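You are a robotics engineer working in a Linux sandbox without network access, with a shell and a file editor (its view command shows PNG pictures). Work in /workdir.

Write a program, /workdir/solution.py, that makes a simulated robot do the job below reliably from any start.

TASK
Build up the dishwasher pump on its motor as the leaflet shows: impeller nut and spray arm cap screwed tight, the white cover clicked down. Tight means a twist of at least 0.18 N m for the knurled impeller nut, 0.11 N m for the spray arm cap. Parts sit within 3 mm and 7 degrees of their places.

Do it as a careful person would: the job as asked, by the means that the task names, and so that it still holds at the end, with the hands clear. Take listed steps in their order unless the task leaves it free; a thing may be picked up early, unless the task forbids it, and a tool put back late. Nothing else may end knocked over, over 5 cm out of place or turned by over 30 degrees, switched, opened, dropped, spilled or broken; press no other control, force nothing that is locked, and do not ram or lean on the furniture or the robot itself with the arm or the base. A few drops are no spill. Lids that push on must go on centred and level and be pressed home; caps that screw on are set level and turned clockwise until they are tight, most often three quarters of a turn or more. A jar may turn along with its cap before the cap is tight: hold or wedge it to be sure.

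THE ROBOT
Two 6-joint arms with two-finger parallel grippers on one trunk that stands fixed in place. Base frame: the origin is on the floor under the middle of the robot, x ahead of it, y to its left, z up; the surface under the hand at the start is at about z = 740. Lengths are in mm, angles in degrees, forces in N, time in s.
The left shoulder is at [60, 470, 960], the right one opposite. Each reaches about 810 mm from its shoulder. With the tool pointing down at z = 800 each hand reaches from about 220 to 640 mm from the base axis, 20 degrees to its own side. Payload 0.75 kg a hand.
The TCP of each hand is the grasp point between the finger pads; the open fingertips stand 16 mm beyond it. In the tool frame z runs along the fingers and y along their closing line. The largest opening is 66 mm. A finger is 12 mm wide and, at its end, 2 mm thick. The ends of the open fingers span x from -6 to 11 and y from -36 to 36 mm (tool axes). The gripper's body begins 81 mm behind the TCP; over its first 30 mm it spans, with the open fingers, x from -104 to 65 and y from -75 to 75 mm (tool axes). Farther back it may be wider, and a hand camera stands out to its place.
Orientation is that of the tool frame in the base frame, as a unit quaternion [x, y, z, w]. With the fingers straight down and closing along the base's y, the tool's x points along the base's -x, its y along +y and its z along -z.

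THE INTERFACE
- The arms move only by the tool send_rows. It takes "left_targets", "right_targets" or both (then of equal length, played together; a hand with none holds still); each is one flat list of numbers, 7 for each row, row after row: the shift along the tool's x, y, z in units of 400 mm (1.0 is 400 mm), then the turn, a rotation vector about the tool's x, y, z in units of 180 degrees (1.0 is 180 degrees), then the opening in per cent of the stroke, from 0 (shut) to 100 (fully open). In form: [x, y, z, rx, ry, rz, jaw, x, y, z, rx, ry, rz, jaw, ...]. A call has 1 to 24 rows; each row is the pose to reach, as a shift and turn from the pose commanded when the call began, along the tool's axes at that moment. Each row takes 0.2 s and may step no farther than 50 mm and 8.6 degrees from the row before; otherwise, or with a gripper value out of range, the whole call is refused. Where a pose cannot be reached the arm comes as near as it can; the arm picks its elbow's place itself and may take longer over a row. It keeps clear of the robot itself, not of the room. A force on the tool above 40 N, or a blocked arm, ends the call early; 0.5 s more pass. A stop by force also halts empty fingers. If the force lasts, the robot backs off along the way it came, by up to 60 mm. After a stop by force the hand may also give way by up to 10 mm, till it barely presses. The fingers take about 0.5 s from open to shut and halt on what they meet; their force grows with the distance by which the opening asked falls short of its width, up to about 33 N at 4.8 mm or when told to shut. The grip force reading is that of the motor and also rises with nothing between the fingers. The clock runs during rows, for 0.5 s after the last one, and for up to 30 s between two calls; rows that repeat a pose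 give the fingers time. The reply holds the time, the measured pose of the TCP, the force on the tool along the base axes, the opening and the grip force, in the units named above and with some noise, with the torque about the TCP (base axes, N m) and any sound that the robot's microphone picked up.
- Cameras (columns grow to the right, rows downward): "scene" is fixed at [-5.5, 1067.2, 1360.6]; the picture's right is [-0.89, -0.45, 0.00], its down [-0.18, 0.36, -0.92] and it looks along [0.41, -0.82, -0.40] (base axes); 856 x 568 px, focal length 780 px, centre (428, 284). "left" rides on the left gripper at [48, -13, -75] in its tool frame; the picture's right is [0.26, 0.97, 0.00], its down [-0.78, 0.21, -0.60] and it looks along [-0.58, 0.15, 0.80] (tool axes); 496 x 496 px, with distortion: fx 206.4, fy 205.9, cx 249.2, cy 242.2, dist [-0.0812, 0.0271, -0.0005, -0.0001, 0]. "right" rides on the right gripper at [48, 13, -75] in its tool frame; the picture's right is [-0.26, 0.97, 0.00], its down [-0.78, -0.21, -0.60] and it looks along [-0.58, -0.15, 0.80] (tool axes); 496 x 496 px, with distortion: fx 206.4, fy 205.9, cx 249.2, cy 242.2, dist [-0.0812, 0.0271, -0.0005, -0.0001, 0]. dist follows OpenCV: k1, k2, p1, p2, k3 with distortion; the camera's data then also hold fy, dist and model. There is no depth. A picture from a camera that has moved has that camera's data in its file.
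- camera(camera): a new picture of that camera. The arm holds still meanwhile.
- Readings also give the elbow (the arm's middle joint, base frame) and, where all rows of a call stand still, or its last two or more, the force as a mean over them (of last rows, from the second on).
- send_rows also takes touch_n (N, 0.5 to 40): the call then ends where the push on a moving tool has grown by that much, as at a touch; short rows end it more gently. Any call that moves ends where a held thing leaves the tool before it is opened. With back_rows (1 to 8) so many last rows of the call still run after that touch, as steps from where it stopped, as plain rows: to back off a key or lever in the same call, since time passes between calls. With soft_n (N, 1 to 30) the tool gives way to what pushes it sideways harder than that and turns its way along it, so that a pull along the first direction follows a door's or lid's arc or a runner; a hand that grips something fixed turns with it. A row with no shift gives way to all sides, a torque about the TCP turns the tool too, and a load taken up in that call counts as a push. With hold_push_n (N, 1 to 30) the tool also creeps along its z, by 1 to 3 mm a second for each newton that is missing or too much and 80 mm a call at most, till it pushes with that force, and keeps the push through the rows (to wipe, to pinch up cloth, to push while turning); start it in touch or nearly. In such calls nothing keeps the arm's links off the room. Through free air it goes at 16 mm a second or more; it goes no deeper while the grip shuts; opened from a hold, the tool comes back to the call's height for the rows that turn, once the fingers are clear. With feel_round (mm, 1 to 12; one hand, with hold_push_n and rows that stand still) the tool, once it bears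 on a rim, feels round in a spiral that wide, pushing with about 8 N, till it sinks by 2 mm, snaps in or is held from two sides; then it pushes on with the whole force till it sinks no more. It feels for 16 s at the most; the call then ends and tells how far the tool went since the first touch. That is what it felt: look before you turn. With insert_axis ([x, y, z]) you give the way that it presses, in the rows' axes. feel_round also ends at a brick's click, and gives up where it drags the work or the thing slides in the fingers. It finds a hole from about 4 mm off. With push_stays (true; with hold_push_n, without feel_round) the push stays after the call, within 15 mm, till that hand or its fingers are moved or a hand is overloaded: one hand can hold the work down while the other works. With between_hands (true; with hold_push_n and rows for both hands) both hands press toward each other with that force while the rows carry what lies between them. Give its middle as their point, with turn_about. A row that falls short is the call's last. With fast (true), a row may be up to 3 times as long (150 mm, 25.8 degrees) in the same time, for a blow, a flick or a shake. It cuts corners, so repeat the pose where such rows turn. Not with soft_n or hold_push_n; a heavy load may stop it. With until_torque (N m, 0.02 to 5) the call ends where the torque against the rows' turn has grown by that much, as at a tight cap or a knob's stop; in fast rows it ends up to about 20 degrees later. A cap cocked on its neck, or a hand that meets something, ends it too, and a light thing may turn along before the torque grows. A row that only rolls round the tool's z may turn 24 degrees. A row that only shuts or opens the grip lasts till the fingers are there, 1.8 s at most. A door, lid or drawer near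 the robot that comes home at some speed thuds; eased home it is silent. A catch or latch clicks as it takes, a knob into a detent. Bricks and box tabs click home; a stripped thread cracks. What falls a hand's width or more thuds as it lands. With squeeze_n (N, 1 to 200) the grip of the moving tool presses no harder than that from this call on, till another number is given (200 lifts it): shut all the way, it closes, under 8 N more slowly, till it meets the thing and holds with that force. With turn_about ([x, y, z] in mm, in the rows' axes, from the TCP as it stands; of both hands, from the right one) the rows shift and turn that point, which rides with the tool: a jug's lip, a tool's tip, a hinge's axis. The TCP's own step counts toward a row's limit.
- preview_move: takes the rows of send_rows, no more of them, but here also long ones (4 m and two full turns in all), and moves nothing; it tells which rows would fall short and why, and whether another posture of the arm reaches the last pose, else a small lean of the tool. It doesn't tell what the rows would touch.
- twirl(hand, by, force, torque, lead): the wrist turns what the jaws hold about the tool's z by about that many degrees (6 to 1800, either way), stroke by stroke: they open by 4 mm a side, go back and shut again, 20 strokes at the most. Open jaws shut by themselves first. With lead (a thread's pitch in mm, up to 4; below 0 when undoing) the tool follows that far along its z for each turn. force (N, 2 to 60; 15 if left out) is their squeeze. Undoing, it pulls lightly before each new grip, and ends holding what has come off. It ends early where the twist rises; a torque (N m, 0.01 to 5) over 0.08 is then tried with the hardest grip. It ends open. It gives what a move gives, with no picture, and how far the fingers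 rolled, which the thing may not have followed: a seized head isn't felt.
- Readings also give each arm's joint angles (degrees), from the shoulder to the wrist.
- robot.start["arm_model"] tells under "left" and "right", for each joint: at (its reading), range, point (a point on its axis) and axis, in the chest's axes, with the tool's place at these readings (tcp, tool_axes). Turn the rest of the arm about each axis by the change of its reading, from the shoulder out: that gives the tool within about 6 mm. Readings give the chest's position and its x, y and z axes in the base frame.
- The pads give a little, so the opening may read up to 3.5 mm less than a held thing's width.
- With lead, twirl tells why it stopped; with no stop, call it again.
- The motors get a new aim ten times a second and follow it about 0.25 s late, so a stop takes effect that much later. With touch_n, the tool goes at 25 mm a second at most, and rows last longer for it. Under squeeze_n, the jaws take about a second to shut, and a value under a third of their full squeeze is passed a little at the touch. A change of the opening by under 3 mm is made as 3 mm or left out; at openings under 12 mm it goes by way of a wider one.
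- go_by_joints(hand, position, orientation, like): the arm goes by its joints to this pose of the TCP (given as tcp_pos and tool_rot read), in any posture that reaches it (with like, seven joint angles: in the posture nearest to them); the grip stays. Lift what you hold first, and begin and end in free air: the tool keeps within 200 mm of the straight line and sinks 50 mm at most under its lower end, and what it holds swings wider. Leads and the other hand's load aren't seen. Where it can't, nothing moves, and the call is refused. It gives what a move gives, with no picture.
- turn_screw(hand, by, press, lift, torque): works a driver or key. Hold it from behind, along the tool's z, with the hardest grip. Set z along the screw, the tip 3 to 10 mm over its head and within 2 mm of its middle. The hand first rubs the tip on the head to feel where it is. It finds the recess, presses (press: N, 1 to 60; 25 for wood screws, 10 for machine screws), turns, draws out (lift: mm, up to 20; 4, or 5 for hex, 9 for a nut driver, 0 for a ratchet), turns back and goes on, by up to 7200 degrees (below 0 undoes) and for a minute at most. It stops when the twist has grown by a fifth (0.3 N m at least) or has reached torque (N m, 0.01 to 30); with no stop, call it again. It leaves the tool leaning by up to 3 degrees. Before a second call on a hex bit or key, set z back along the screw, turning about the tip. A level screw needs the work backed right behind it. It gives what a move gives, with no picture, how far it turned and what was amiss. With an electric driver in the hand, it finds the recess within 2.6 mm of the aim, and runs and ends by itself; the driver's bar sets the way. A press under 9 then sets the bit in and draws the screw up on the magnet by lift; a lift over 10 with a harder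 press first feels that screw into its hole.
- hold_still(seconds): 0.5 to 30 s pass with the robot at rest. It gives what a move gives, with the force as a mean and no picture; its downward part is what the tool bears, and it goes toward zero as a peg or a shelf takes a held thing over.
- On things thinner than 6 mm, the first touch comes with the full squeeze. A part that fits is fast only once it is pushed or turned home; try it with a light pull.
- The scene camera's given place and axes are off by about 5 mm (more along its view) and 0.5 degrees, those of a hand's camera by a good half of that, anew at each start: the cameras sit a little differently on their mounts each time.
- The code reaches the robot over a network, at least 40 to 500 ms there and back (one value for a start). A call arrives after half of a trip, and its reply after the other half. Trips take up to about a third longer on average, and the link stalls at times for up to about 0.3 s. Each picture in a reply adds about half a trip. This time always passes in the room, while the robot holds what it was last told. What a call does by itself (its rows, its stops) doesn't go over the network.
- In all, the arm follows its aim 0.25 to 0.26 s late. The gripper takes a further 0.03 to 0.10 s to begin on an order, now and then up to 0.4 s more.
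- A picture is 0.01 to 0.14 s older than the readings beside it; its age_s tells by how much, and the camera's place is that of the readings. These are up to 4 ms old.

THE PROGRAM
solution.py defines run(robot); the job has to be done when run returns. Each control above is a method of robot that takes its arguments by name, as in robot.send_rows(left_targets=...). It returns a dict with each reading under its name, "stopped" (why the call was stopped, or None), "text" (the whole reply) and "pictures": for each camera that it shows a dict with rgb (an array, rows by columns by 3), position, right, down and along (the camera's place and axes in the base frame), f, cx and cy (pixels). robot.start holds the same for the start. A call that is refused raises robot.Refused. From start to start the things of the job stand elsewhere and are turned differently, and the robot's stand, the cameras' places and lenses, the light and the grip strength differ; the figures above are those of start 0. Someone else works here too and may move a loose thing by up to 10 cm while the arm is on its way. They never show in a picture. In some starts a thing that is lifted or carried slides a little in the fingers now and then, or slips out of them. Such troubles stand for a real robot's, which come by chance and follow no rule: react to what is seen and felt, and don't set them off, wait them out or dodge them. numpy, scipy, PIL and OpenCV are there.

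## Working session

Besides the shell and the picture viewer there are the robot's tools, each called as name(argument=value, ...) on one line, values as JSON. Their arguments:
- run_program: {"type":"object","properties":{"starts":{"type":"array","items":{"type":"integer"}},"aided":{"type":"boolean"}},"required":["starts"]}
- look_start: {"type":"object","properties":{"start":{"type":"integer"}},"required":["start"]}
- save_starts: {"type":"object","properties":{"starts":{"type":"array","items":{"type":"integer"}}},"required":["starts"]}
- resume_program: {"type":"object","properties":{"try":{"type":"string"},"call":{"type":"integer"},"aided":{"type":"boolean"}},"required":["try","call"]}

Start 0 reads:
clock: 0.0
left_tcp_pos: [322.7, 146.1, 1024.9]
left_tool_rot: [0.001, 1.0, 0.005, -0.004]
left_contact_force: [0.0, 0.4, -0.3]
left_wrist_torque: [-0.01, 0.0, -0.02]
left_finger_gap: 66.1
left_grasp_force: 0.0
left_joint angles: [50.9, 11.9, 0.0, 81.4, 0.0, 87.5, 50.8]
left_elbow: [135.9, 377.1, 1240.9]
right_tcp_pos: [327.5, -134.6, 1041.8]
right_tool_rot: [-0.001, 1.0, -0.005, -0.004]
right_contact_force: [0.9, 0.3, -0.3]
right_wrist_torque: [0.01, -0.01, -0.02]
right_finger_gap: 66.1
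right_grasp_force: 0.1
right_joint angles: [51.4, 14.3, 0.0, 74.7, 0.0, 91.8, 51.3]
right_elbow: [142.0, -367.0, 1236.1]
chest position: [0.0, 0.0, 960.0]
chest axes: [[1.0, 0.0, 0.0], [0.0, 1.0, 0.0], [0.0, 0.0, 1.0]]
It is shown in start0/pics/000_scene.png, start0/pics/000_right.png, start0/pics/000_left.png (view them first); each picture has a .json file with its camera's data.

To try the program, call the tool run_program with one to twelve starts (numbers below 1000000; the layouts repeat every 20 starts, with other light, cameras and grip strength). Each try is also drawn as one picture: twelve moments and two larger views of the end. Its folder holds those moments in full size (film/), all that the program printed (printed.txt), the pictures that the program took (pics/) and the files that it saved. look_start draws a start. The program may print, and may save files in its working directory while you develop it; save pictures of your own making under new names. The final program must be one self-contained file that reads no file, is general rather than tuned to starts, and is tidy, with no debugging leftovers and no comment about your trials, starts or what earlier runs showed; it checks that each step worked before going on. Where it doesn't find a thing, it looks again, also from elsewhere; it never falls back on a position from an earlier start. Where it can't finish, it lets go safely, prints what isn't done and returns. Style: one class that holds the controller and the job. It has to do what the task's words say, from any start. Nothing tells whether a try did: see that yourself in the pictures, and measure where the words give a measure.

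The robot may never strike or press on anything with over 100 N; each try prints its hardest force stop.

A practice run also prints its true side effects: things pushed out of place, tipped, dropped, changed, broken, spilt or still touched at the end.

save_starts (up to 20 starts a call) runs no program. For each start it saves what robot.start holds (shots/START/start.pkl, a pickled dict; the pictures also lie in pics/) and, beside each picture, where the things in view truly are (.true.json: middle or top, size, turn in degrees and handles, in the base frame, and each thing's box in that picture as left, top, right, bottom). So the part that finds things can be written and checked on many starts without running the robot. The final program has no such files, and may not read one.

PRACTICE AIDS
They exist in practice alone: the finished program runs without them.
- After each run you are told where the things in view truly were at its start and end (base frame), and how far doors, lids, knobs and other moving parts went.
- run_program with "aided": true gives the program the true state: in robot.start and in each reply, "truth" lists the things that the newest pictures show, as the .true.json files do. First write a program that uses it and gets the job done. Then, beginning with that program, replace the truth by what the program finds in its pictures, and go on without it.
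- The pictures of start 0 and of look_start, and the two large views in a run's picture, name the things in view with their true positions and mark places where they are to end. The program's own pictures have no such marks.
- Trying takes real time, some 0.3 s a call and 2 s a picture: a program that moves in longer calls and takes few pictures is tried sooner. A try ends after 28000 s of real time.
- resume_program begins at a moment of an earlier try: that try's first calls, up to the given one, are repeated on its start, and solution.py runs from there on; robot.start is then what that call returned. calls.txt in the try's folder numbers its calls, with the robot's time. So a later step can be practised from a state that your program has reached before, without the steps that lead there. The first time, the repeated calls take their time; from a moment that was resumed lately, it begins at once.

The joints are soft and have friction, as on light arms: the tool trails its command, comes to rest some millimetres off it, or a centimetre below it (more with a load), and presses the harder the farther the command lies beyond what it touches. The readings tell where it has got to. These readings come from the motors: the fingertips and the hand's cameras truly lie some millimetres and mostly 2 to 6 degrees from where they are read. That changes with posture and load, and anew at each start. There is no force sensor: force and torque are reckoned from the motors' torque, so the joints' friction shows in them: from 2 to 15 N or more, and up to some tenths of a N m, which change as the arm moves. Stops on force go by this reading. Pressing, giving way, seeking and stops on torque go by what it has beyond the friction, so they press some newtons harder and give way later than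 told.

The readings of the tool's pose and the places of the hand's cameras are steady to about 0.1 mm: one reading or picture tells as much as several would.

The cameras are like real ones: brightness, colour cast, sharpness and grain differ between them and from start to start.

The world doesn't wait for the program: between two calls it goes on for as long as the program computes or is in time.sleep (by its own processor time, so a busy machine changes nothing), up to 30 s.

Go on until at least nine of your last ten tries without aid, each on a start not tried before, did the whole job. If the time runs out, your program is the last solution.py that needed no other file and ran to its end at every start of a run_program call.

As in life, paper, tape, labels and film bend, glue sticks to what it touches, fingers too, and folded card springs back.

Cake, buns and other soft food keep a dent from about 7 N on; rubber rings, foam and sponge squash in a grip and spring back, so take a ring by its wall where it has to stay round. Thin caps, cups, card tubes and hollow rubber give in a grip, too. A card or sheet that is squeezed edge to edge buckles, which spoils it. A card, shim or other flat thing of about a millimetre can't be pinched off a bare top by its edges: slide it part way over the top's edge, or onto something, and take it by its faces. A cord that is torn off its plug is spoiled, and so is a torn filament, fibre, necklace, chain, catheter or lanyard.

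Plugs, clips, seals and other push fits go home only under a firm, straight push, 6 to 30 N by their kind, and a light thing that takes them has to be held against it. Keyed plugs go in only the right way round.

```bash
cd /workdir; ls -laR . | head -50; cat start0/pics/*.json; nproc; free -g; python3 -c "import sys, numpy, scipy, cv2, PIL; print(sys.version, numpy.__version__, scipy.__version__, cv2.__version__, PIL.__version__)"
```

```text
.:
total 16
drwxr-xr-x  4 agent agent 4096 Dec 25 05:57 .
drwxr-xr-x 22 root  root  4096 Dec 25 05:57 ..
drwxr-xr-x  2 agent agent 4096 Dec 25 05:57 pics
drwxr-xr-x  3 agent agent 4096 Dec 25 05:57 start0

./pics:
total 8
drwxr-xr-x 2 agent agent 4096 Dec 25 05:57 .
drwxr-xr-x 4 agent agent 4096 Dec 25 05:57 ..

./start0:
total 12
drwxr-xr-x 3 agent agent 4096 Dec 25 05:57 .
drwxr-xr-x 4 agent agent 4096 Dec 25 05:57 ..
drwxr-xr-x 2 agent agent 4096 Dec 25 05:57 pics

./start0/pics:
total 1436
drwxr-xr-x 2 agent agent   4096 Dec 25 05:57 .
drwxr-xr-x 3 agent agent   4096 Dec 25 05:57 ..
-rw-r--r-- 1 agent agent    276 Jan  1  1970 000_left.json
-rw-r--r-- 1 agent agent 389436 Jan  1  1970 000_left.png
-rw-r--r-- 1 agent agent    278 Jan  1  1970 000_right.json
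-rw-r--r-- 1 agent agent 294379 Jan  1  1970 000_right.png
-rw-r--r-- 1 agent agent    196 Jan  1  1970 000_scene.json
-rw-r--r-- 1 agent agent 757884 Jan  1  1970 000_scene.png
{"position": [274.6, 132.6, 1098.9], "right": [-0.2555, 0.9668, 0.0116], "down": [0.7815, 0.1994, 0.5912], "along": [0.5692, 0.1601, -0.8064], "f": 206.4, "cx": 249.2, "cy": 242.2, "fy": 205.9, "dist": [-0.0812, 0.0271, -0.0005, -0.0001, 0], "model": "radial", "age_s": 0.048}{"position": [279.9, -121.5, 1116.6], "right": [0.254, 0.9671, -0.0128], "down": [0.7816, -0.1974, 0.5917], "along": [0.5697, -0.1603, -0.8061], "f": 206.4, "cx": 249.2, "cy": 242.2, "fy": 205.9, "dist": [-0.0812, 0.0271, -0.0005, -0.0001, 0], "model": "radial", "age_s": 0.046}{"position": [-5.5, 1067.2, 1360.6], "right": [-0.8935, -0.4491, 0.0], "down": [-0.1789, 0.356, -0.9172], "along": [0.4119, -0.8195, -0.3984], "f": 780.3, "cx": 428.0, "cy": 284.0, "age_s": 0.063}2
               total        used        free      shared  buff/cache   available
Mem:               3           0           3           0           0           3
Swap:              0           0           0
3.13.15 (main, Aug  5 2026, 12:25:43) [GCC 15.3.0] 2.3.5 1.16.1 4.12.0 12.3.0
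```

View /workdir/start0/pics/000_scene.png

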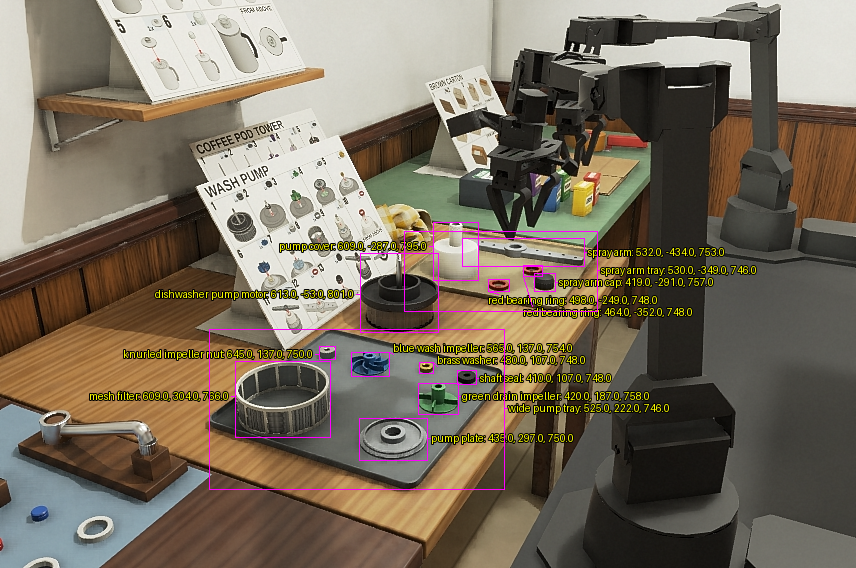

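View /workdir/start0/pics/000_right.png

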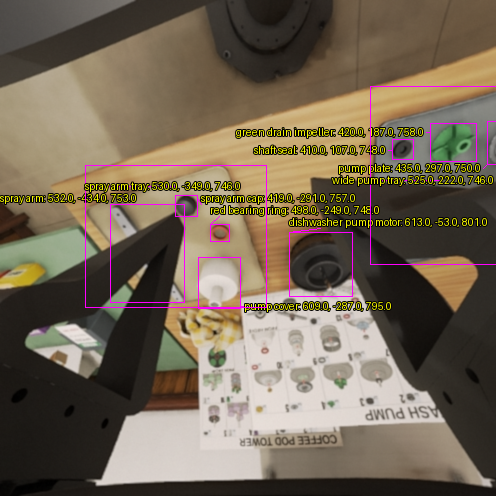

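View /workdir/start0/pics/000_left.png

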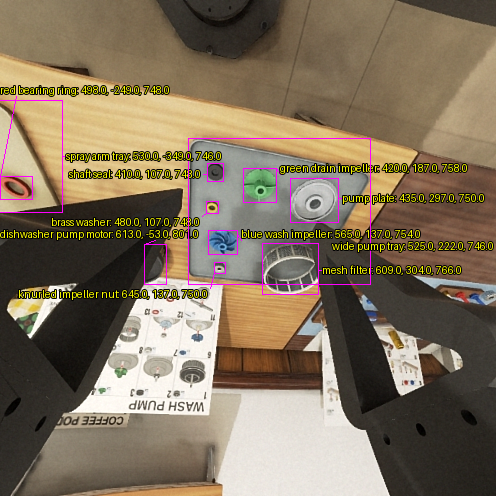

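save_starts(starts=[0,1,2,3,4,5,6,7,8,9,10,11,12,13,14,15,16,17,18,19])

```text
shots/0: start.pkl, pics/000_scene.true.json, pics/000_right.true.json, pics/000_left.true.json
shots/1: start.pkl, pics/000_scene.true.json, pics/000_right.true.json, pics/000_left.true.json
shots/2: start.pkl, pics/000_scene.true.json, pics/000_right.true.json, pics/000_left.true.json
shots/3: start.pkl, pics/000_scene.true.json, pics/000_right.true.json, pics/000_left.true.json
shots/4: start.pkl, pics/000_scene.true.json, pics/000_right.true.json, pics/000_left.true.json
shots/5: start.pkl, pics/000_scene.true.json, pics/000_right.true.json, pics/000_left.true.json
shots/6: start.pkl, pics/000_scene.true.json, pics/000_right.true.json, pics/000_left.true.json
shots/7: start.pkl, pics/000_scene.true.json, pics/000_right.true.json, pics/000_left.true.json
shots/8: start.pkl, pics/000_scene.true.json, pics/000_right.true.json, pics/000_left.true.json
shots/9: start.pkl, pics/000_scene.true.json, pics/000_right.true.json, pics/000_left.true.json
shots/10: start.pkl, pics/000_scene.true.json, pics/000_right.true.json, pics/000_left.true.json
shots/11: start.pkl, pics/000_scene.true.json, pics/000_right.true.json, pics/000_left.true.json
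shots/12: start.pkl, pics/000_scene.true.json, pics/000_right.true.json, pics/000_left.true.json
shots/13: start.pkl, pics/000_scene.true.json, pics/000_right.true.json, pics/000_left.true.json
shots/14: start.pkl, pics/000_scene.true.json, pics/000_right.true.json, pics/000_left.true.json
shots/15: start.pkl, pics/000_scene.true.json, pics/000_right.true.json, pics/000_left.true.json
shots/16: start.pkl, pics/000_scene.true.json, pics/000_right.true.json, pics/000_left.true.json
shots/17: start.pkl, pics/000_scene.true.json, pics/000_right.true.json, pics/000_left.true.json
shots/18: start.pkl, pics/000_scene.true.json, pics/000_right.true.json, pics/000_left.true.json
shots/19: start.pkl, pics/000_scene.true.json, pics/000_right.true.json, pics/000_left.true.json
```

look_start(start=1)

```text
clock: 0.0
left_tcp_pos: [371.0, 270.1, 1075.7]
left_tool_rot: [0.0, 1.0, 0.002, -0.004]
left_contact_force: [0.3, 0.6, 0.1]
left_wrist_torque: [-0.03, 0.03, 0.02]
left_finger_gap: 65.9
left_grasp_force: 0.0
left_joint angles: [32.7, 2.4, 0.0, 84.1, 0.0, 94.0, 32.6]
left_elbow: [120.9, 431.2, 1256.9]
right_tcp_pos: [399.1, -122.1, 971.4]
right_tool_rot: [0.0, 1.0, -0.005, -0.004]
right_contact_force: [0.3, 1.2, -1.4]
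right_wrist_torque: [-0.03, -0.02, -0.02]
right_finger_gap: 65.9
right_grasp_force: 0.2
right_joint angles: [45.7, 27.2, 0.0, 68.3, 0.0, 85.4, 45.7]
right_elbow: [192.8, -333.9, 1200.0]
chest position: [-0.2, 0.0, 960.2]
chest axes: [[1.0, 0.0, 0.0], [0.0, 1.0, 0.0], [0.0, 0.0, 1.0]]
pictures: runs/002_start1/pics/000_scene.png, runs/002_start1/pics/000_right.png, runs/002_start1/pics/000_left.png
```

```bash
cd /workdir; ls shots/0 shots/0/pics; cat shots/0/pics/000_scene.true.json; echo; cat shots/0/pics/000_left.true.json; python3 -c "
import pickle
s=pickle.load(open('shots/0/start.pkl','rb'))
for k,v in s.items():
    if k=='pictures':
        for c,p in v.items(): print(c,{a:(b if a!='rgb' else b.shape) for a,b in p.items()})
    else: print(k,v)
"
```

```text
shots/0:
pics
start.pkl

shots/0/pics:
000_left.json
000_left.png
000_left.true.json
000_right.json
000_right.png
000_right.true.json
000_scene.json
000_scene.png
000_scene.true.json
{"time_s": 0.0, "things": [{"name": "dishwasher pump motor", "centre": [613.0, -53.0, 801.0], "size": [140.0, 140.0, 123.0], "yaw": 12.0, "tilt": 0, "foot_top_z": [740.0, 863.0], "box": [360, 253, 438, 332]}, {"name": "shaft seal", "centre": [410.0, 107.0, 748.0], "size": [28.0, 28.0, 9.0], "yaw": -90.0, "tilt": 0, "foot_top_z": [744.0, 753.0], "box": [457, 370, 476, 384]}, {"name": "green drain impeller", "centre": [420.0, 187.0, 758.0], "size": [58.0, 58.0, 29.0], "yaw": -90.0, "tilt": 0, "foot_top_z": [744.0, 773.0], "box": [418, 383, 458, 414]}, {"name": "pump plate", "centre": [435.0, 297.0, 750.0], "size": [92.0, 92.0, 13.0], "yaw": -90.0, "tilt": 0, "foot_top_z": [744.0, 757.0], "box": [359, 418, 427, 460]}, {"name": "brass washer", "centre": [480.0, 107.0, 748.0], "size": [22.0, 22.0, 8.0], "yaw": -90.0, "tilt": 0, "foot_top_z":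 [744.0, 752.0], "box": [419, 362, 433, 373]}, {"name": "blue wash impeller", "centre": [565.0, 137.0, 754.0], "size": [60.0, 60.0, 20.0], "yaw": -90.0, "tilt": 0, "foot_top_z": [744.0, 764.0], "box": [351, 352, 389, 376]}, {"name": "mesh filter", "centre": [609.0, 304.0, 766.0], "size": [131.0, 131.0, 45.0], "yaw": -16.0, "tilt": 0, "foot_top_z": [744.0, 789.0], "box": [235, 361, 330, 437]}, {"name": "red bearing ring", "centre": [498.0, -249.0, 748.0], "size": [40.0, 40.0, 8.0], "yaw": -89.0, "tilt": 0, "foot_top_z": [744.0, 752.0], "box": [488, 279, 509, 291]}, {"name": "red bearing ring", "centre": [464.0, -352.0, 748.0], "size": [40.0, 40.0, 8.0], "yaw": 59.0, "tilt": 0, "foot_top_z": [744.0, 752.0], "box": [523, 265, 542, 276]}, {"name": "spray arm", "centre": [532.0, -434.0, 753.0], "size": [300.0, 50.0, 18.0], "yaw": 1.0, "tilt": 0, "foot_top_z": [744.0, 762.0], "box": [462, 238, 584, 266]}, {"name": "knurled impeller nut", "centre": [645.0, 137.0, 750.0], "size": [26.0, 26.0, 12.0], "yaw": -90.0, "tilt": 0, "foot_top_z": [744.0, 756.0], "box": [319, 346, 335, 359]}, {"name": "pump cover", "centre": [609.0, -287.0, 795.0], "size": [92.0, 92.0, 102.0], "yaw": -89.0, "tilt": 0, "foot_top_z": [744.0, 846.0], "box": [433, 222, 478, 280]}, {"name": "spray arm cap", "centre": [419.0, -291.0, 757.0], "size": [40.0, 40.0, 27.0], "yaw": -89.0, "tilt": 0, "foot_top_z": [744.0, 771.0], "box": [534, 273, 555, 291]}, {"name": "wide pump tray", "centre": [525.0, 222.0, 746.0], "size": [320.0, 330.0, 12.0], "yaw": -90.0, "tilt": 0, "foot_top_z": [740.0, 752.0], "box": [209, 329, 504, 489]}, {"name": "spray arm tray", "centre": [530.0, -349.0, 746.0], "size": [320.0, 330.0, 12.0], "yaw": -89.0, "tilt": 0, "foot_top_z": [740.0, 752.0], "box": [404, 231, 597, 311]}]}
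{"time_s": 0.0, "things": [{"name": "dishwasher pump motor", "centre": [613.0, -53.0, 801.0], "size": [140.0, 140.0, 123.0], "yaw": 12.0, "tilt": 0, "foot_top_z": [740.0, 863.0], "box": [144, 244, 166, 284]}, {"name": "shaft seal", "centre": [410.0, 107.0, 748.0], "size": [28.0, 28.0, 9.0], "yaw": -90.0, "tilt": 0, "foot_top_z": [744.0, 753.0], "box": [207, 163, 223, 181]}, {"name": "green drain impeller", "centre": [420.0, 187.0, 758.0], "size": [58.0, 58.0, 29.0], "yaw": -90.0, "tilt": 0, "foot_top_z": [744.0, 773.0], "box": [243, 168, 276, 202]}, {"name": "pump plate", "centre": [435.0, 297.0, 750.0], "size": [92.0, 92.0, 13.0], "yaw": -90.0, "tilt": 0, "foot_top_z": [744.0, 757.0], "box": [290, 178, 338, 222]}, {"name": "brass washer", "centre": [480.0, 107.0, 748.0], "size": [22.0, 22.0, 8.0], "yaw": -90.0, "tilt": 0, "foot_top_z": [744.0, 752.0], "box": [206, 201, 218, 213]}, {"name": "blue wash impeller", "centre": [565.0, 137.0, 754.0], "size": [60.0, 60.0, 20.0], "yaw": -90.0, "tilt": 0, "foot_top_z": [744.0, 764.0], "box": [208, 230, 237, 254]}, {"name": "mesh filter", "centre": [609.0, 304.0, 766.0], "size": [131.0, 131.0, 45.0], "yaw": -16.0, "tilt": 0, "foot_top_z": [744.0, 789.0], "box": [262, 243, 318, 294]}, {"name": "red bearing ring", "centre": [498.0, -249.0, 748.0], "size": [40.0, 40.0, 8.0], "yaw": -89.0, "tilt": 0, "foot_top_z": [744.0, 752.0], "box": [0, 176, 32, 199]}, {"name": "red bearing ring", "centre": [464.0, -352.0, 748.0], "size": [40.0, 40.0, 8.0], "yaw": 59.0, "tilt": 0, "foot_top_z": [744.0, 752.0]}, {"name": "spray arm", "centre": [532.0, -434.0, 753.0], "size": [300.0, 50.0, 18.0], "yaw": 1.0, "tilt": 0, "foot_top_z": [744.0, 762.0]}, {"name": "knurled impeller nut", "centre": [645.0, 137.0, 750.0], "size": [26.0, 26.0, 12.0], "yaw":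 -90.0, "tilt": 0, "foot_top_z": [744.0, 756.0], "box": [214, 262, 225, 273]}, {"name": "pump cover", "centre": [609.0, -287.0, 795.0], "size": [92.0, 92.0, 102.0], "yaw": -89.0, "tilt": 0, "foot_top_z": [744.0, 846.0]}, {"name": "spray arm cap", "centre": [419.0, -291.0, 757.0], "size": [40.0, 40.0, 27.0], "yaw": -89.0, "tilt": 0, "foot_top_z": [744.0, 771.0]}, {"name": "wide pump tray", "centre": [525.0, 222.0, 746.0], "size": [320.0, 330.0, 12.0], "yaw": -90.0, "tilt": 0, "foot_top_z": [740.0, 752.0], "box": [188, 138, 370, 284]}, {"name": "spray arm tray", "centre": [530.0, -349.0, 746.0], "size": [320.0, 330.0, 12.0], "yaw": -89.0, "tilt": 0, "foot_top_z": [740.0, 752.0], "box": [-11, 100, 62, 212]}]}stopped None
text clock: 0.0
left_tcp_pos: [322.7, 146.1, 1024.9]
left_tool_rot: [0.001, 1.0, 0.005, -0.004]
left_contact_force: [0.0, 0.4, -0.3]
left_wrist_torque: [-0.01, 0.0, -0.02]
left_finger_gap: 66.1
left_grasp_force: 0.0
left_joint angles: [50.9, 11.9, 0.0, 81.4, 0.0, 87.5, 50.8]
left_elbow: [135.9, 377.1, 1240.9]
right_tcp_pos: [327.5, -134.6, 1041.8]
right_tool_rot: [-0.001, 1.0, -0.005, -0.004]
right_contact_force: [0.9, 0.3, -0.3]
right_wrist_torque: [0.01, -0.01, -0.02]
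right_finger_gap: 66.1
right_grasp_force: 0.1
right_joint angles: [51.4, 14.3, 0.0, 74.7, 0.0, 91.8, 51.3]
right_elbow: [142.0, -367.0, 1236.1]
chest position: [0.0, 0.0, 960.0]
chest axes: [[1.0, 0.0, 0.0], [0.0, 1.0, 0.0], [0.0, 0.0, 1.0]]
clock 0.0
left_tcp_pos [322.7, 146.1, 1024.9]
left_tool_rot [0.001, 1.0, 0.005, -0.004]
left_contact_force [0.0, 0.4, -0.3]
left_wrist_torque [-0.01, 0.0, -0.02]
left_finger_gap 66.1
left_grasp_force 0.0
left_joint angles [50.9, 11.9, 0.0, 81.4, 0.0, 87.5, 50.8]
left_elbow [135.9, 377.1, 1240.9]
right_tcp_pos [327.5, -134.6, 1041.8]
right_tool_rot [-0.001, 1.0, -0.005, -0.004]
right_contact_force [0.9, 0.3, -0.3]
right_wrist_torque [0.01, -0.01, -0.02]
right_finger_gap 66.1
right_grasp_force 0.1
right_joint angles [51.4, 14.3, 0.0, 74.7, 0.0, 91.8, 51.3]
right_elbow [142.0, -367.0, 1236.1]
chest position [0.0, 0.0, 960.0]
chest axes [[1.0, 0.0, 0.0], [0.0, 1.0, 0.0], [0.0, 0.0, 1.0]]
scene {'position': array([  -5.5, 1067.2, 1360.6]), 'right': array([-0.8935, -0.4491,  0.    ]), 'down': array([-0.1789,  0.356 , -0.9172]), 'along': array([ 0.4119, -0.8195, -0.3984]), 'f': 780.3, 'cx': 428.0, 'cy': 284.0, 'age_s': 0.063, 'rgb': (568, 856, 3)}
right {'position': array([ 279.9, -121.5, 1116.6]), 'right': array([ 0.254 ,  0.9671, -0.0128]), 'down': array([ 0.7816, -0.1974,  0.5917]), 'along': array([ 0.5697, -0.1603, -0.8061]), 'f': 206.4, 'cx': 249.2, 'cy': 242.2, 'fy': 205.9, 'dist': array([-0.0812,  0.0271, -0.0005, -0.0001,  0.    ]), 'model': 'radial', 'age_s': 0.046, 'rgb': (496, 496, 3)}
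left {'position': array([ 274.6,  132.6, 1098.9]), 'right': array([-0.2555,  0.9668,  0.0116]), 'down': array([0.7815, 0.1994, 0.5912]), 'along': array([ 0.5692,  0.1601, -0.8064]), 'f': 206.4, 'cx': 249.2, 'cy': 242.2, 'fy': 205.9, 'dist': array([-0.0812,  0.0271, -0.0005, -0.0001,  0.    ]), 'model': 'radial', 'age_s': 0.048, 'rgb': (496, 496, 3)}
arm_model {'left': {'at': [50.93, 11.89, 0.0, 81.35, 0.04, 87.52, 50.83], 'range': [[-175.0, 175.0], [-104.0, 70.0], [0.0, 0.0], [2.0, 178.0], [-175.0, 175.0], [-105.0, 126.0], [-175.0, 175.0]], 'point': [[60.0, 470.0, -48.0], [60.0, 470.0, 0.0], [60.0, 470.0, 0.0], [135.7, 376.8, 281.3], [261.5, 221.7, 270.0], [324.4, 144.2, 264.3], [323.5, 145.3, 159.6]], 'axis': [[0.0, 0.0, -1.0], [0.7764, 0.6302, 0.0], [0.0, 0.0, 0.0], [0.7764, 0.6302, 0.0], [-0.6292, 0.7752, 0.0565], [0.7764, 0.6302, -0.0007], [0.009, -0.0099, 0.9999]], 'slides': [False, False, False, False, False, False, False], 'tcp': [322.7, 146.2, 64.6], 'tool_axes': [[-1.0, 0.001, 0.0082], [0.0011, 1.0, 0.0099], [-0.0082, 0.0099, -0.9999]]}, 'right': {'at': [51.44, 14.26, 0.0, 74.71, 0.01, 91.81, 51.31], 'range': [[-175.0, 175.0], [-104.0, 70.0], [0.0, 0.0], [2.0, 178.0], [-175.0, 175.0], [-105.0, 126.0], [-175.0, 175.0]], 'point': [[60.0, -470.0, -48.1], [60.0, -470.0, 0.0], [60.0, -470.0, 0.0], [142.0, -367.1, 276.1], [266.7, -210.7, 279.7], [329.0, -132.5, 281.5], [328.1, -133.6, 176.7]], 'axis': [[0.0, 0.0, 1.0], [-0.782, 0.6233, 0.0], [0.0, 0.0, 0.0], [-0.782, 0.6233, 0.0], [0.6232, 0.7818, 0.018], [-0.782, 0.6233, 0.0001], [-0.0085, -0.0105, -0.9999]], 'slides': [False, False, False, False, False, False, False], 'tcp': [327.4, -134.6, 81.7], 'tool_axes': [[-1.0, -0.0015, 0.0078], [-0.0016, 0.9999, -0.0105], [-0.0077, -0.0105, -0.9999]]}}
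```

View /workdir/runs/002_start1/pics/000_scene.png

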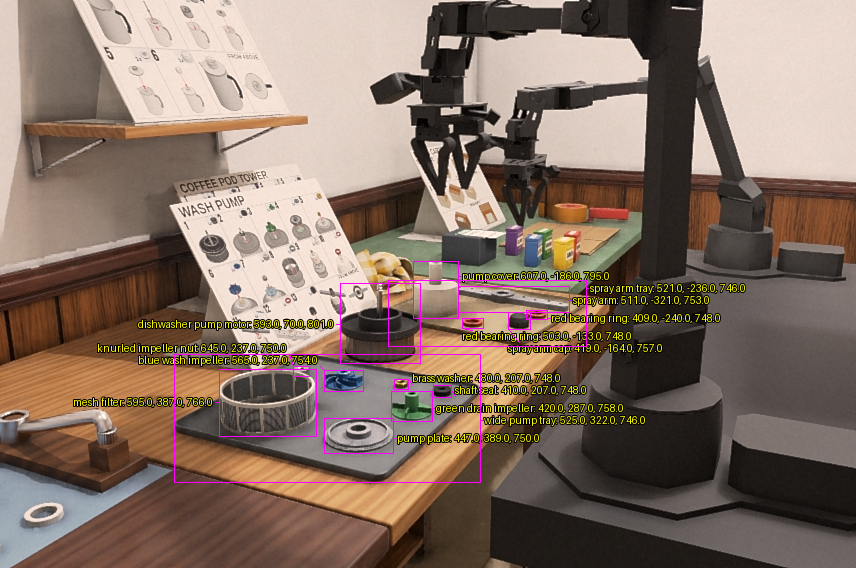

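```bash
cd /workdir; mkdir -p tmp tools; python3 -c "
import json,pickle
from PIL import Image
for s in range(20):
    t={}
    for c in ['scene','left','right']:
        for th in json.load(open(f'shots/{s}/pics/000_{c}.true.json'))['things']:
            t[(th['name'],tuple(th['centre']))]=th
    st=pickle.load(open(f'shots/{s}/start.pkl','rb'))
    print(s, st['left_tcp_pos'], st['right_tcp_pos'], st['pictures']['scene']['position'], st['pictures']['left']['f'])
    print('   ', '; '.join(f\"{k[0].split()[-1]} {int(k[1][0])},{int(k[1][1])},{int(v['foot_top_z'][0])} y{int(v['yaw'])}\" for k,v in t.items()))
im=Image.open('shots/0/pics/000_scene.png').crop((185,125,405,355)).resize((1100,1150),Image.LANCZOS); im.save('tmp/leaf.png')
W=Image.new('RGB',(428*4,284*5))
for s in range(20):
    W.paste(Image.open(f'shots/{s}/pics/000_scene.png').resize((428,284),Image.LANCZOS),(428*(s%4),284*(s//4)))
W.save('tmp/all.png')
"
```

```text
0 [322.7, 146.1, 1024.9] [327.5, -134.6, 1041.8] [  -5.5 1067.2 1360.6] 206.4
    motor 613,-53,740 y12; seal 410,107,744 y-90; impeller 420,187,744 y-90; plate 435,297,744 y-90; washer 480,107,744 y-90; impeller 565,137,744 y-90; filter 609,304,744 y-16; ring 498,-249,744 y-89; ring 464,-352,744 y59; arm 532,-434,744 y1; nut 645,137,744 y-90; cover 609,-287,744 y-89; cap 419,-291,744 y-89; tray 525,222,740 y-90; tray 530,-349,740 y-89
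1 [371.0, 270.1, 1075.7] [399.1, -122.1, 971.4] [ -51.1 1192.8 1200.9] 206.4
    motor 593,70,740 y-84; seal 410,207,744 y-90; impeller 420,287,744 y-90; plate 447,389,744 y-70; washer 480,207,744 y-90; impeller 565,237,744 y-90; filter 595,387,744 y-90; ring 503,-133,744 y-97; ring 409,-240,744 y59; arm 511,-321,744 y-7; nut 645,237,744 y-90; cover 607,-186,744 y-97; cap 419,-164,744 y-97; tray 521,-236,740 y-97; tray 525,322,740 y-90
2 [318.5, 155.5, 1020.4] [261.4, -125.4, 1082.4] [  50.6  677.  1962. ] 206.4
    motor 407,-7,740 y171; seal 282,160,744 y-96; impeller 295,248,744 y-60; plate 304,367,744 y-155; washer 352,153,744 y-96; impeller 439,175,744 y-96; filter 484,322,744 y-96; ring 381,-192,744 y-87; ring 414,-306,744 y17; arm 422,-375,744 y3; nut 519,167,744 y-96; cover 493,-225,744 y-87; cap 304,-236,744 y-87; tray 408,264,740 y-96; tray 417,-290,740 y-87; leaflet 706,44,740 y-90
3 [315.3, 162.5, 1094.7] [275.0, -91.3, 1060.7] [ 102.9 1044.5 1452.4] 206.4
    motor 474,49,740 y25; seal 310,207,744 y-90; impeller 308,295,744 y-109; plate 340,411,744 y39; washer 380,207,744 y-90; impeller 465,237,744 y-90; filter 495,387,744 y-90; ring 395,-127,744 y-90; ring 421,-409,740 y161; arm 425,-312,744 y0; nut 545,237,744 y-90; cover 505,-167,744 y-90; cap 315,-167,744 y-90; tray 425,-227,740 y-90; tray 425,322,740 y-90
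4 [354.5, 222.7, 1053.7] [284.8, -56.5, 1067.0] [  18.1  722.5 2149.9] 206.4
    motor 585,112,740 y-6; seal 416,272,744 y-90; impeller 427,352,744 y-90; plate 455,493,744 y69; washer 486,272,744 y-90; impeller 571,301,744 y-90; filter 629,460,744 y161; ring 493,-86,744 y-88; ring 495,-161,744 y-88; arm 528,-270,744 y2; nut 651,301,744 y-90; cover 604,-123,744 y-88; cap 414,-128,744 y-88; tray 532,386,740 y-90; tray 526,-185,740 y-88
5 [334.2, 118.1, 1018.8] [352.1, -226.0, 1067.4] [-128.1  603.8 2131.5] 206.4
    motor 461,-49,740 y144; seal 365,116,744 y-90; impeller 375,196,744 y-90; plate 387,334,744 y-164; washer 435,116,744 y-90; impeller 520,146,744 y-90; filter 566,304,744 y-58; ring 431,-248,744 y-91; ring 415,-373,744 y89; arm 458,-433,744 y-1; nut 600,147,744 y-90; cover 540,-289,744 y-91; cap 350,-287,744 y-91; tray 480,231,740 y-90; tray 459,-349,740 y-91
6 [294.0, 198.2, 1097.0] [351.2, -45.6, 991.6] [ -42.6 1125.4 1439.8] 206.4
    motor 444,47,740 y-112; seal 318,221,744 y-90; impeller 351,294,744 y59; plate 325,427,744 y42; washer 388,221,744 y-90; impeller 473,251,744 y-90; filter 497,418,744 y-32; ring 376,-141,744 y-87; ring 368,-258,744 y-174; arm 415,-324,744 y3; nut 553,251,744 y-90; cover 488,-176,744 y-87; cap 298,-184,744 y-87; tray 411,-239,740 y-87; tray 433,336,740 y-90; leaflet 720,48,740 y-90
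7 [320.5, 151.1, 1027.4] [339.4, -100.7, 1032.1] [-289.8 1178.6 1369.3] 206.4
    motor 484,35,740 y83; seal 326,173,744 y-89; impeller 358,258,744 y-153; plate 332,392,744 y12; washer 396,174,744 y-89; impeller 480,205,744 y-89; filter 529,367,744 y158; ring 391,-140,744 y-92; ring 375,-231,744 y49; arm 415,-326,744 y-2; nut 560,205,744 y-89; cover 500,-183,744 y-92; cap 310,-177,744 y-92; tray 418,-241,740 y-92; tray 440,289,740 y-89
8 [371.0, 194.0, 1012.3] [340.0, -99.1, 972.2] [  87.7 1056.6 1381.7] 206.4
    motor 372,11,740 y-97; seal 321,179,744 y-92; impeller 391,270,744 y-63; plate 366,398,744 y-50; washer 391,177,744 y-92; impeller 476,205,744 y-92; filter 510,354,744 y-92; ring 373,-165,744 y-91; ring 322,-278,744 y25; arm 399,-351,744 y-1; nut 556,203,744 y-92; cover 482,-208,744 y-91; cap 292,-204,744 y-91; tray 401,-266,740 y-91; tray 439,291,740 y-92; leaflet 720,-2,740 y-90
9 [344.8, 81.7, 1026.0] [340.0, -243.8, 1044.4] [-1101.2   791.6  1684.4] 206.4
    motor 505,-94,740 y87; seal 365,66,744 y-90; impeller 391,155,744 y-71; plate 381,270,744 y31; washer 435,65,744 y-90; impeller 520,95,744 y-90; filter 552,259,744 y40; ring 435,-293,744 y-88; ring 408,-404,744 y163; arm 471,-477,744 y2; nut 600,94,744 y-90; cover 547,-330,744 y-88; cap 357,-335,744 y-88; tray 481,180,740 y-90; tray 468,-392,740 y-88
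10 [379.8, 174.9, 998.0] [269.2, -107.9, 1074.3] [-192.  1432.2 1372.1] 206.4
    motor 508,-41,740 y-15; seal 377,110,744 y-90; impeller 420,186,744 y-81; plate 401,300,744 y-90; washer 447,110,744 y-90; impeller 532,141,744 y-90; filter 558,279,744 y86; ring 457,-220,744 y-91; ring 456,-295,744 y-91; arm 484,-405,744 y-1; nut 612,141,744 y-90; cover 566,-262,744 y-91; cap 377,-258,744 y-91; tray 491,225,740 y-90
11 [349.1, 59.3, 1001.1] [379.9, -298.4, 995.0] [ -46.9  533.2 2084.5] 206.4
    motor 530,-111,740 y-76; seal 362,51,744 y-90; impeller 425,131,744 y130; plate 364,248,744 y57; washer 432,51,744 y-90; impeller 517,81,744 y-90; filter 546,232,744 y-90; ring 450,-295,744 y-90; ring 386,-406,744 y164; arm 478,-481,744 y0; nut 597,82,744 y-90; cover 559,-336,744 y-90; cap 369,-335,744 y-90; tray 479,-396,740 y-90; tray 477,166,740 y-90
12 [333.0, 121.1, 1006.4] [264.7, -118.1, 1085.2] [-603.7 1241.5 1913.1] 206.4
    motor 424,-51,740 y142; seal 369,115,744 y-89; impeller 364,213,744 y-83; plate 391,305,744 y-89; washer 439,116,744 y-89; impeller 523,147,744 y-89; filter 574,292,744 y150; ring 461,-235,744 y-90; ring 351,-333,744 y12; arm 499,-450,744 y-169; nut 603,148,744 y-89; cover 571,-274,744 y-90; cap 381,-275,744 y-90; tray 482,232,740 y-89
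13 [336.3, 111.2, 1039.7] [371.8, -191.7, 1020.3] [ 196.3 1032.2 1276.9] 206.4
    motor 527,-56,740 y-124; seal 419,127,744 y-91; impeller 431,206,744 y-91; plate 438,341,744 y-102; washer 489,125,744 y-91; impeller 575,153,744 y-91; filter 608,302,744 y-91; ring 495,-227,744 y-90; ring 448,-342,744 y-168; arm 525,-412,744 y0; nut 655,151,744 y-91; cover 605,-267,744 y-90; cap 415,-267,744 y-90; tray 525,-327,740 y-90; tray 537,239,740 y-91
14 [311.0, 169.2, 1090.4] [334.5, -116.2, 1025.6] [-264.5  851.  1944. ] 206.4
    motor 544,40,740 y69; seal 371,220,744 y-89; impeller 380,300,744 y-89; plate 394,411,744 y-89; washer 441,221,744 y-89; impeller 525,252,744 y-89; filter 550,371,744 y93; ring 420,-149,744 y-88; ring 426,-262,744 y119; arm 443,-361,744 y169; nut 605,253,744 y-89; cover 531,-185,744 y-88; cap 342,-191,744 y-88; tray 453,-248,740 y-88; tray 484,337,740 y-89
15 [408.3, 287.1, 1038.3] [275.1, -90.2, 1060.8] [-116.3 1457.3 1495.5] 206.4
    motor 496,43,740 y-87; seal 298,192,744 y-91; impeller 310,288,744 y21; plate 334,408,744 y-118; washer 368,192,744 y-91; impeller 453,221,744 y-91; filter 484,371,744 y-91; ring 366,-128,744 y-88; ring 327,-237,744 y-120; arm 404,-311,744 y2; nut 533,220,744 y-91; cover 478,-163,744 y-88; cap 288,-171,744 y-88; tray 414,306,740 y-91; tray 400,-226,740 y-88; leaflet 705,93,740 y-90
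16 [311.0, 169.7, 1059.2] [346.3, -74.0, 1010.6] [ -59.9 1170.7 1258.5] 206.4
    motor 459,42,740 y72; seal 360,207,744 y-90; impeller 416,283,744 y28; plate 368,400,744 y180; washer 430,207,744 y-90; impeller 515,237,744 y-90; filter 545,387,744 y-90; ring 442,-130,744 y-91; ring 414,-249,744 y-75; arm 469,-315,744 y-1; nut 595,237,744 y-90; cover 551,-171,744 y-91; cap 361,-168,744 y-91; tray 470,-230,740 y-91; tray 475,322,740 y-90
17 [322.8, 146.2, 1035.7] [338.2, -102.5, 972.5] [ -88.2 1106.8 1300.8] 206.4
    motor 473,7,740 y-93; seal 317,149,744 y-89; impeller 355,219,744 y-44; plate 367,376,744 y88; washer 387,150,744 y-89; impeller 471,182,744 y-89; filter 498,333,744 y-89; ring 374,-181,744 y-86; ring 399,-246,744 y34; arm 429,-386,744 y169; nut 551,184,744 y-89; cover 486,-213,744 y-86; cap 297,-226,744 y-86; tray 411,-279,740 y-86; tray 429,266,740 y-89; leaflet 713,-18,740 y-89
18 [285.1, 54.3, 1063.5] [366.4, -201.4, 1039.8] [  47.8 1030.9 1271.7] 206.4
    motor 433,-90,740 y77; seal 360,57,744 y-90; impeller 397,126,744 y-40; plate 382,268,744 y141; washer 430,57,744 y-90; impeller 515,87,744 y-90; filter 570,260,744 y-73; ring 429,-273,744 y-91; ring 419,-560,740 y52; arm 453,-410,744 y-176; nut 595,87,744 y-90; cover 538,-314,744 y-91; cap 348,-311,744 y-91; tray 457,-373,740 y-91; tray 475,172,740 y-90
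19 [388.6, 257.4, 1048.7] [339.4, -100.9, 1000.8] [-114.8 1519.4 1375.2] 206.4
    motor 450,45,740 y89; seal 360,207,744 y-90; impeller 345,282,744 y-5; plate 364,397,744 y134; washer 430,207,744 y-90; impeller 515,237,744 y-90; filter 529,402,744 y87; ring 440,-126,744 y-88; ring 348,-228,744 y-103; arm 476,-309,744 y2; nut 595,237,744 y-90; cover 551,-162,744 y-88; cap 361,-168,744 y-88; tray 473,-224,740 y-88; tray 475,322,740 y-90
```

View /workdir/tmp/leaf.png

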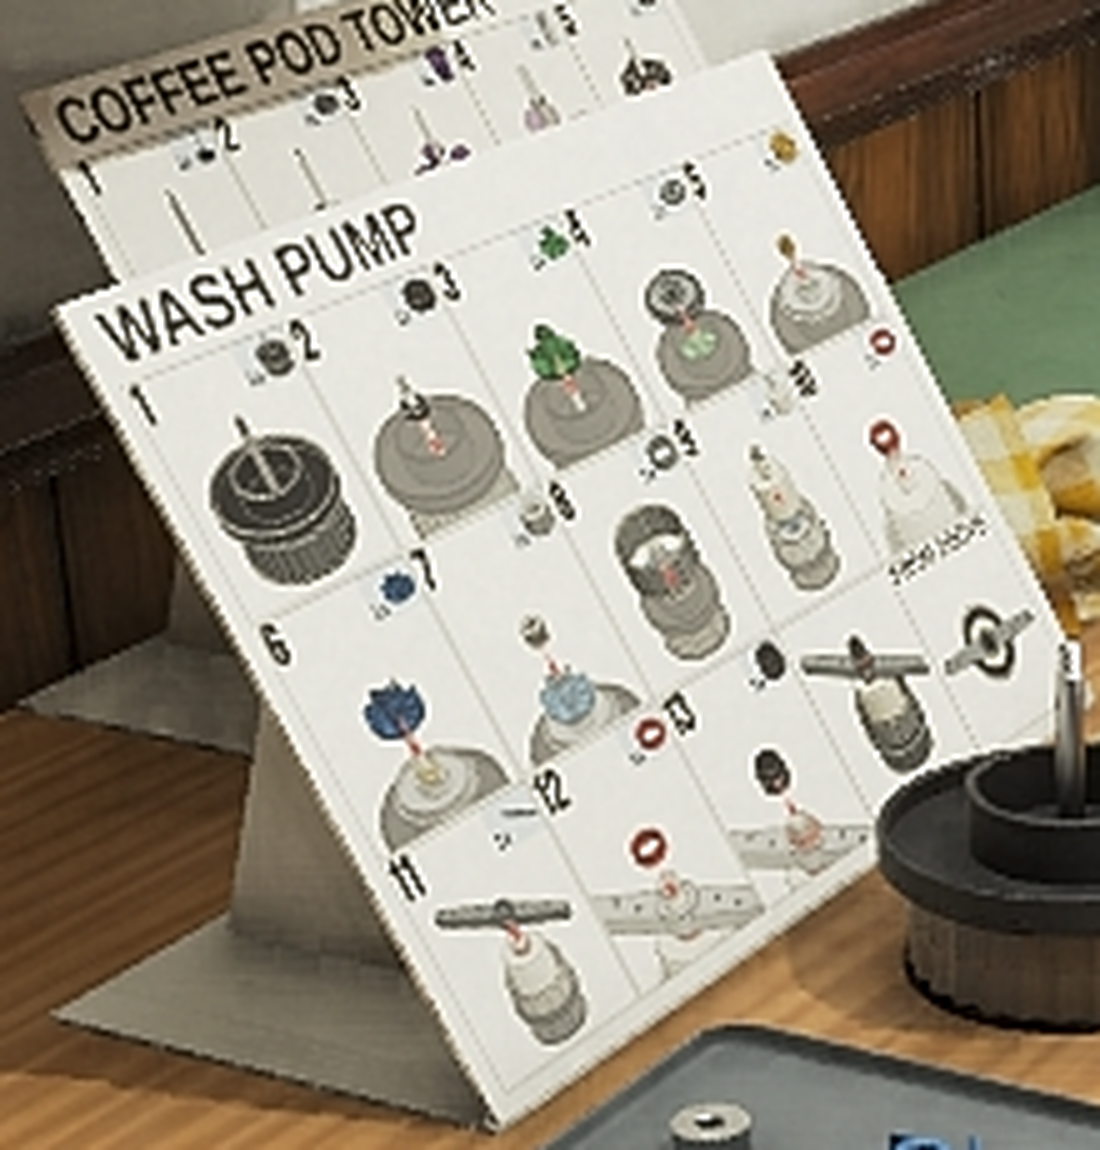

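View /workdir/tmp/all.png

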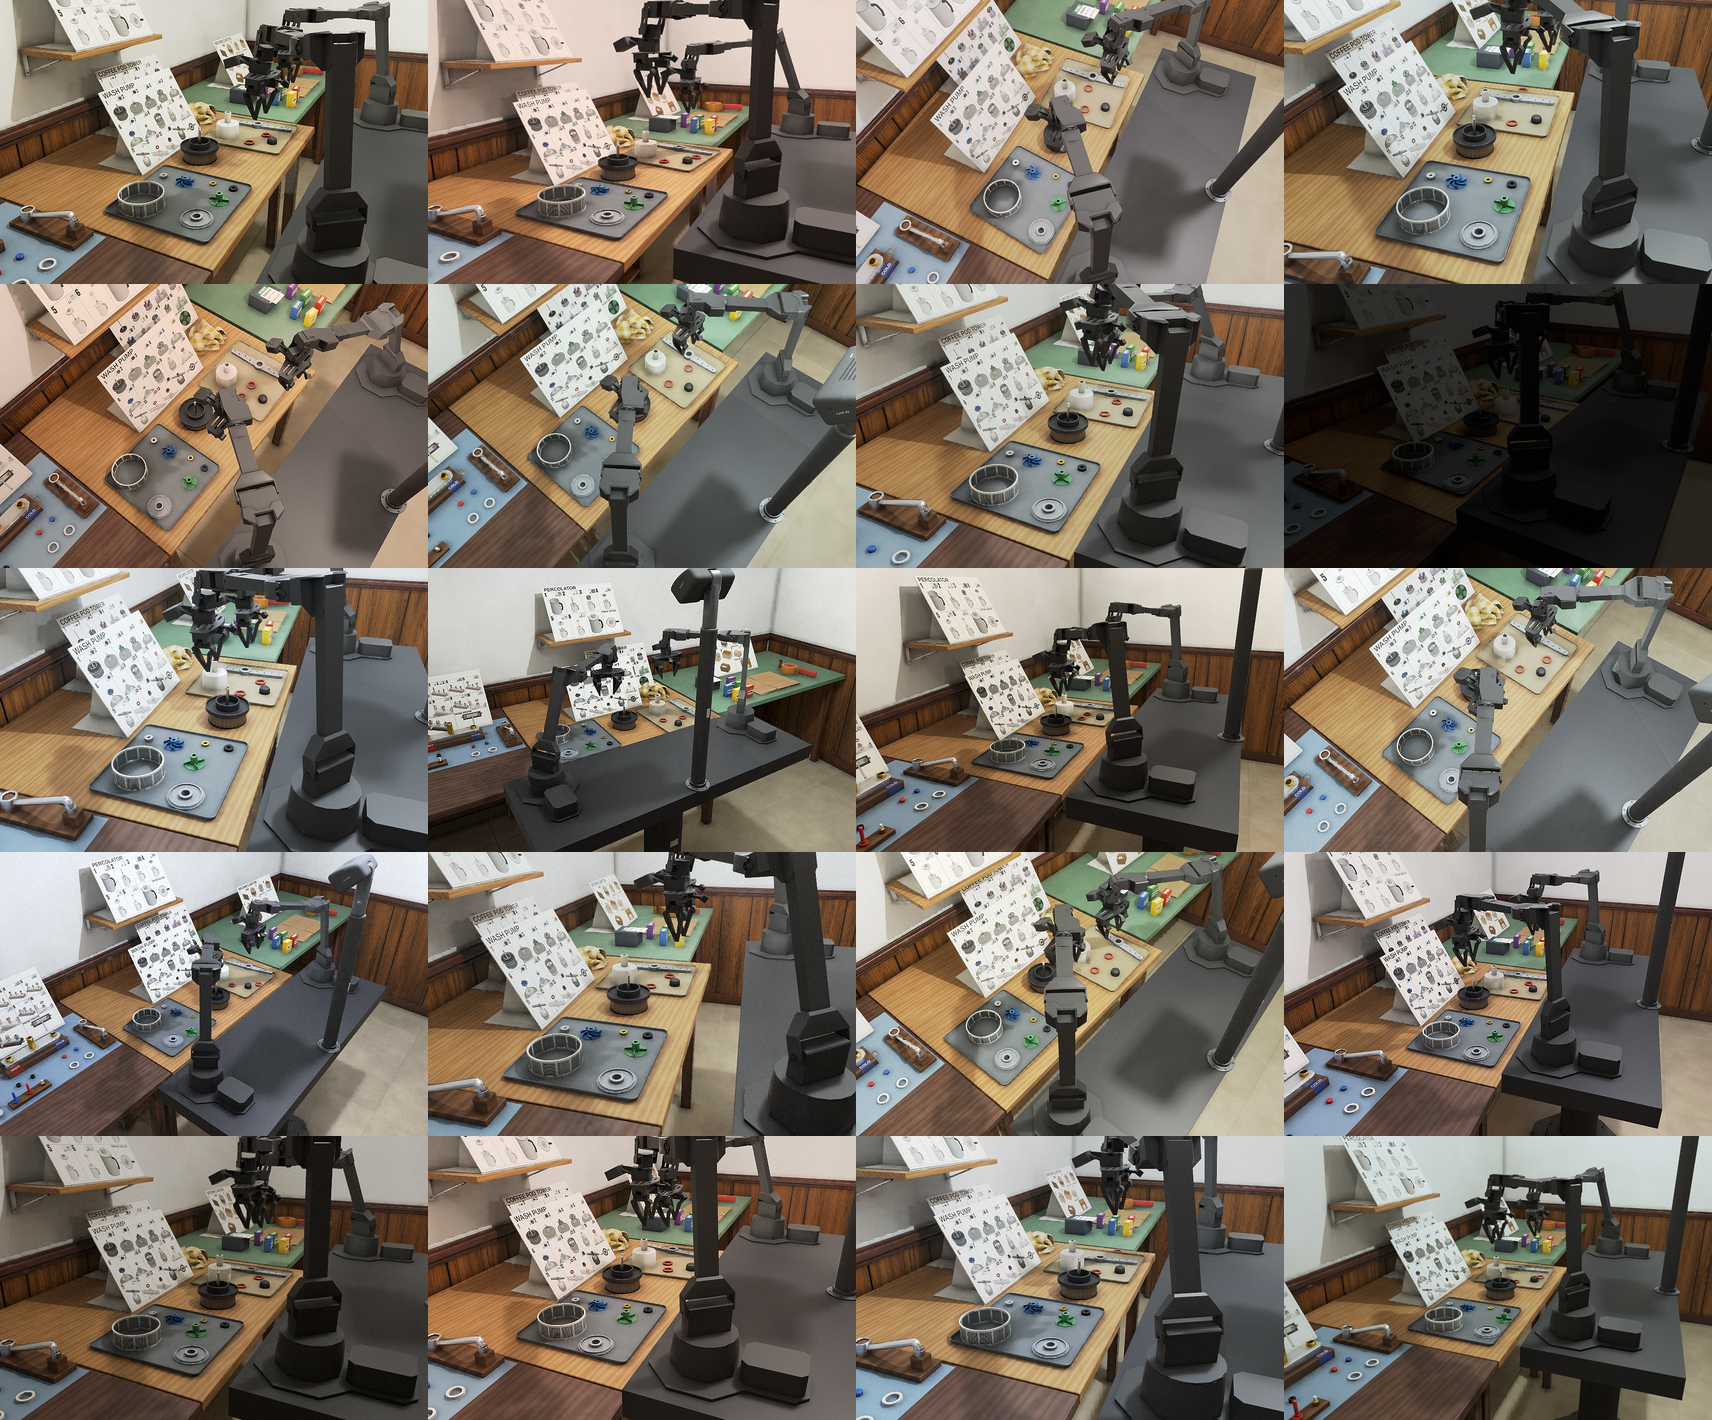

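```bash
cd /workdir; cat > solution.py <<'EOF'
import numpy as np, os, sys, pickle, time
from scipy.spatial.transform import Rotation as Rot
DOWN=np.array([[-1.,0,0],[0,1,0],[0,0,-1]])
def rz(a): return Rot.from_euler('z',a,degrees=True).as_matrix()
def ry(a): return Rot.from_euler('y',a,degrees=True).as_matrix()
def rx(a): return Rot.from_euler('x',a,degrees=True).as_matrix()
class J:
    def __init__(s,robot):
        s.r=robot; s.last=robot.start; s.log=[]
        s.cmd={h:s.read(h) for h in('left','right')}
        s.jaw={'left':100,'right':100}
    def read(s,h):
        return np.array(s.last[h+'_tcp_pos']),Rot.from_quat(s.last[h+'_tool_rot']).as_matrix()
    def move(s,h,p,R,jaw=None,step=30,**kw):
        if jaw is not None: s.jaw[h]=jaw
        p0,R0=s.cmd[h]
        d=R0.T@(np.array(p)-p0); w=Rot.from_matrix(R0.T@R).as_rotvec(degrees=True)
        n=max(1,int(np.ceil(max(np.linalg.norm(d)/step,np.linalg.norm(w)/8))))
        rows=[]
        for i in range(1,n+1): rows+=list(d*i/n/400)+list(w*i/n/180)+[s.jaw[h]]
        s.last=s.r.send_rows(**{h+'_targets':rows},**kw)
        s.cmd[h]=(np.array(p,float),R)
        q,Q=s.read(h)
        print(h,'cmd',np.round(p,1),'err',np.round(q-p,1),np.round(Rot.from_matrix(Q@R.T).as_rotvec(degrees=True),2),s.last['stopped'],list(s.last['pictures']))
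        return s.last
    def pic(s,c):
        r=s.r.camera(camera=c); s.log.append(r); return r
def run(robot):
    print(os.getcwd(), os.path.exists('/workdir/shots'), sys.version, os.cpu_count())
    print([k for k in dir(robot) if not k.startswith('_')])
    j=J(robot)
    print(robot.start['truth'])
    r=j.move('left',[450,80,980],ry(-20)@DOWN)
    print(r['text']); print(r.keys())
    r=j.pic('left'); print(r['text']); print(r.keys())
    j.move('left',[560,100,940],ry(-25)@DOWN); j.pic('left')
    j.move('left',[560,20,940],ry(-25)@DOWN); j.pic('left')
    j.move('left',[600,100,930],ry(-25)@DOWN); j.pic('left')
    j.move('left',[600,40,930],ry(-25)@DOWN); j.pic('left')
    j.move('left',[560,100,860],ry(-25)@DOWN); j.pic('left')
    j.move('left',[560,20,860],ry(-25)@DOWN); j.pic('left')
    j.move('left',[560,-40,860],ry(-25)@DOWN); j.pic('left')
    j.move('left',[560,20,940],ry(-25)@DOWN)
    j.move('left',[407,-7,920],DOWN); j.pic('left')
    j.move('left',[380,-7,890],DOWN); j.pic('left')
    j.move('left',[330,-7,890],DOWN); j.pic('left')
    j.move('left',[330,160,890],DOWN)
    for p in [(282,160),(295,248),(304,367),(352,153),(439,175),(519,167),(484,322)]:
        j.move('left',[p[0],p[1],830],DOWN); j.move('left',[p[0],p[1],810 if p[0]==484 else 795],DOWN); j.pic('left'); j.move('left',[p[0],p[1],830],DOWN)
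    for p in [(381,-192,795),(304,-236,800),(422,-375,800),(460,-225,880)]:
        j.move('right',[p[0],p[1],900],DOWN); j.move('right',p,DOWN); j.pic('right'); j.move('right',[p[0],p[1],900],DOWN)
    pickle.dump(j.log,open('log.pkl','wb'))
EOF
```

```text
(no output)
```

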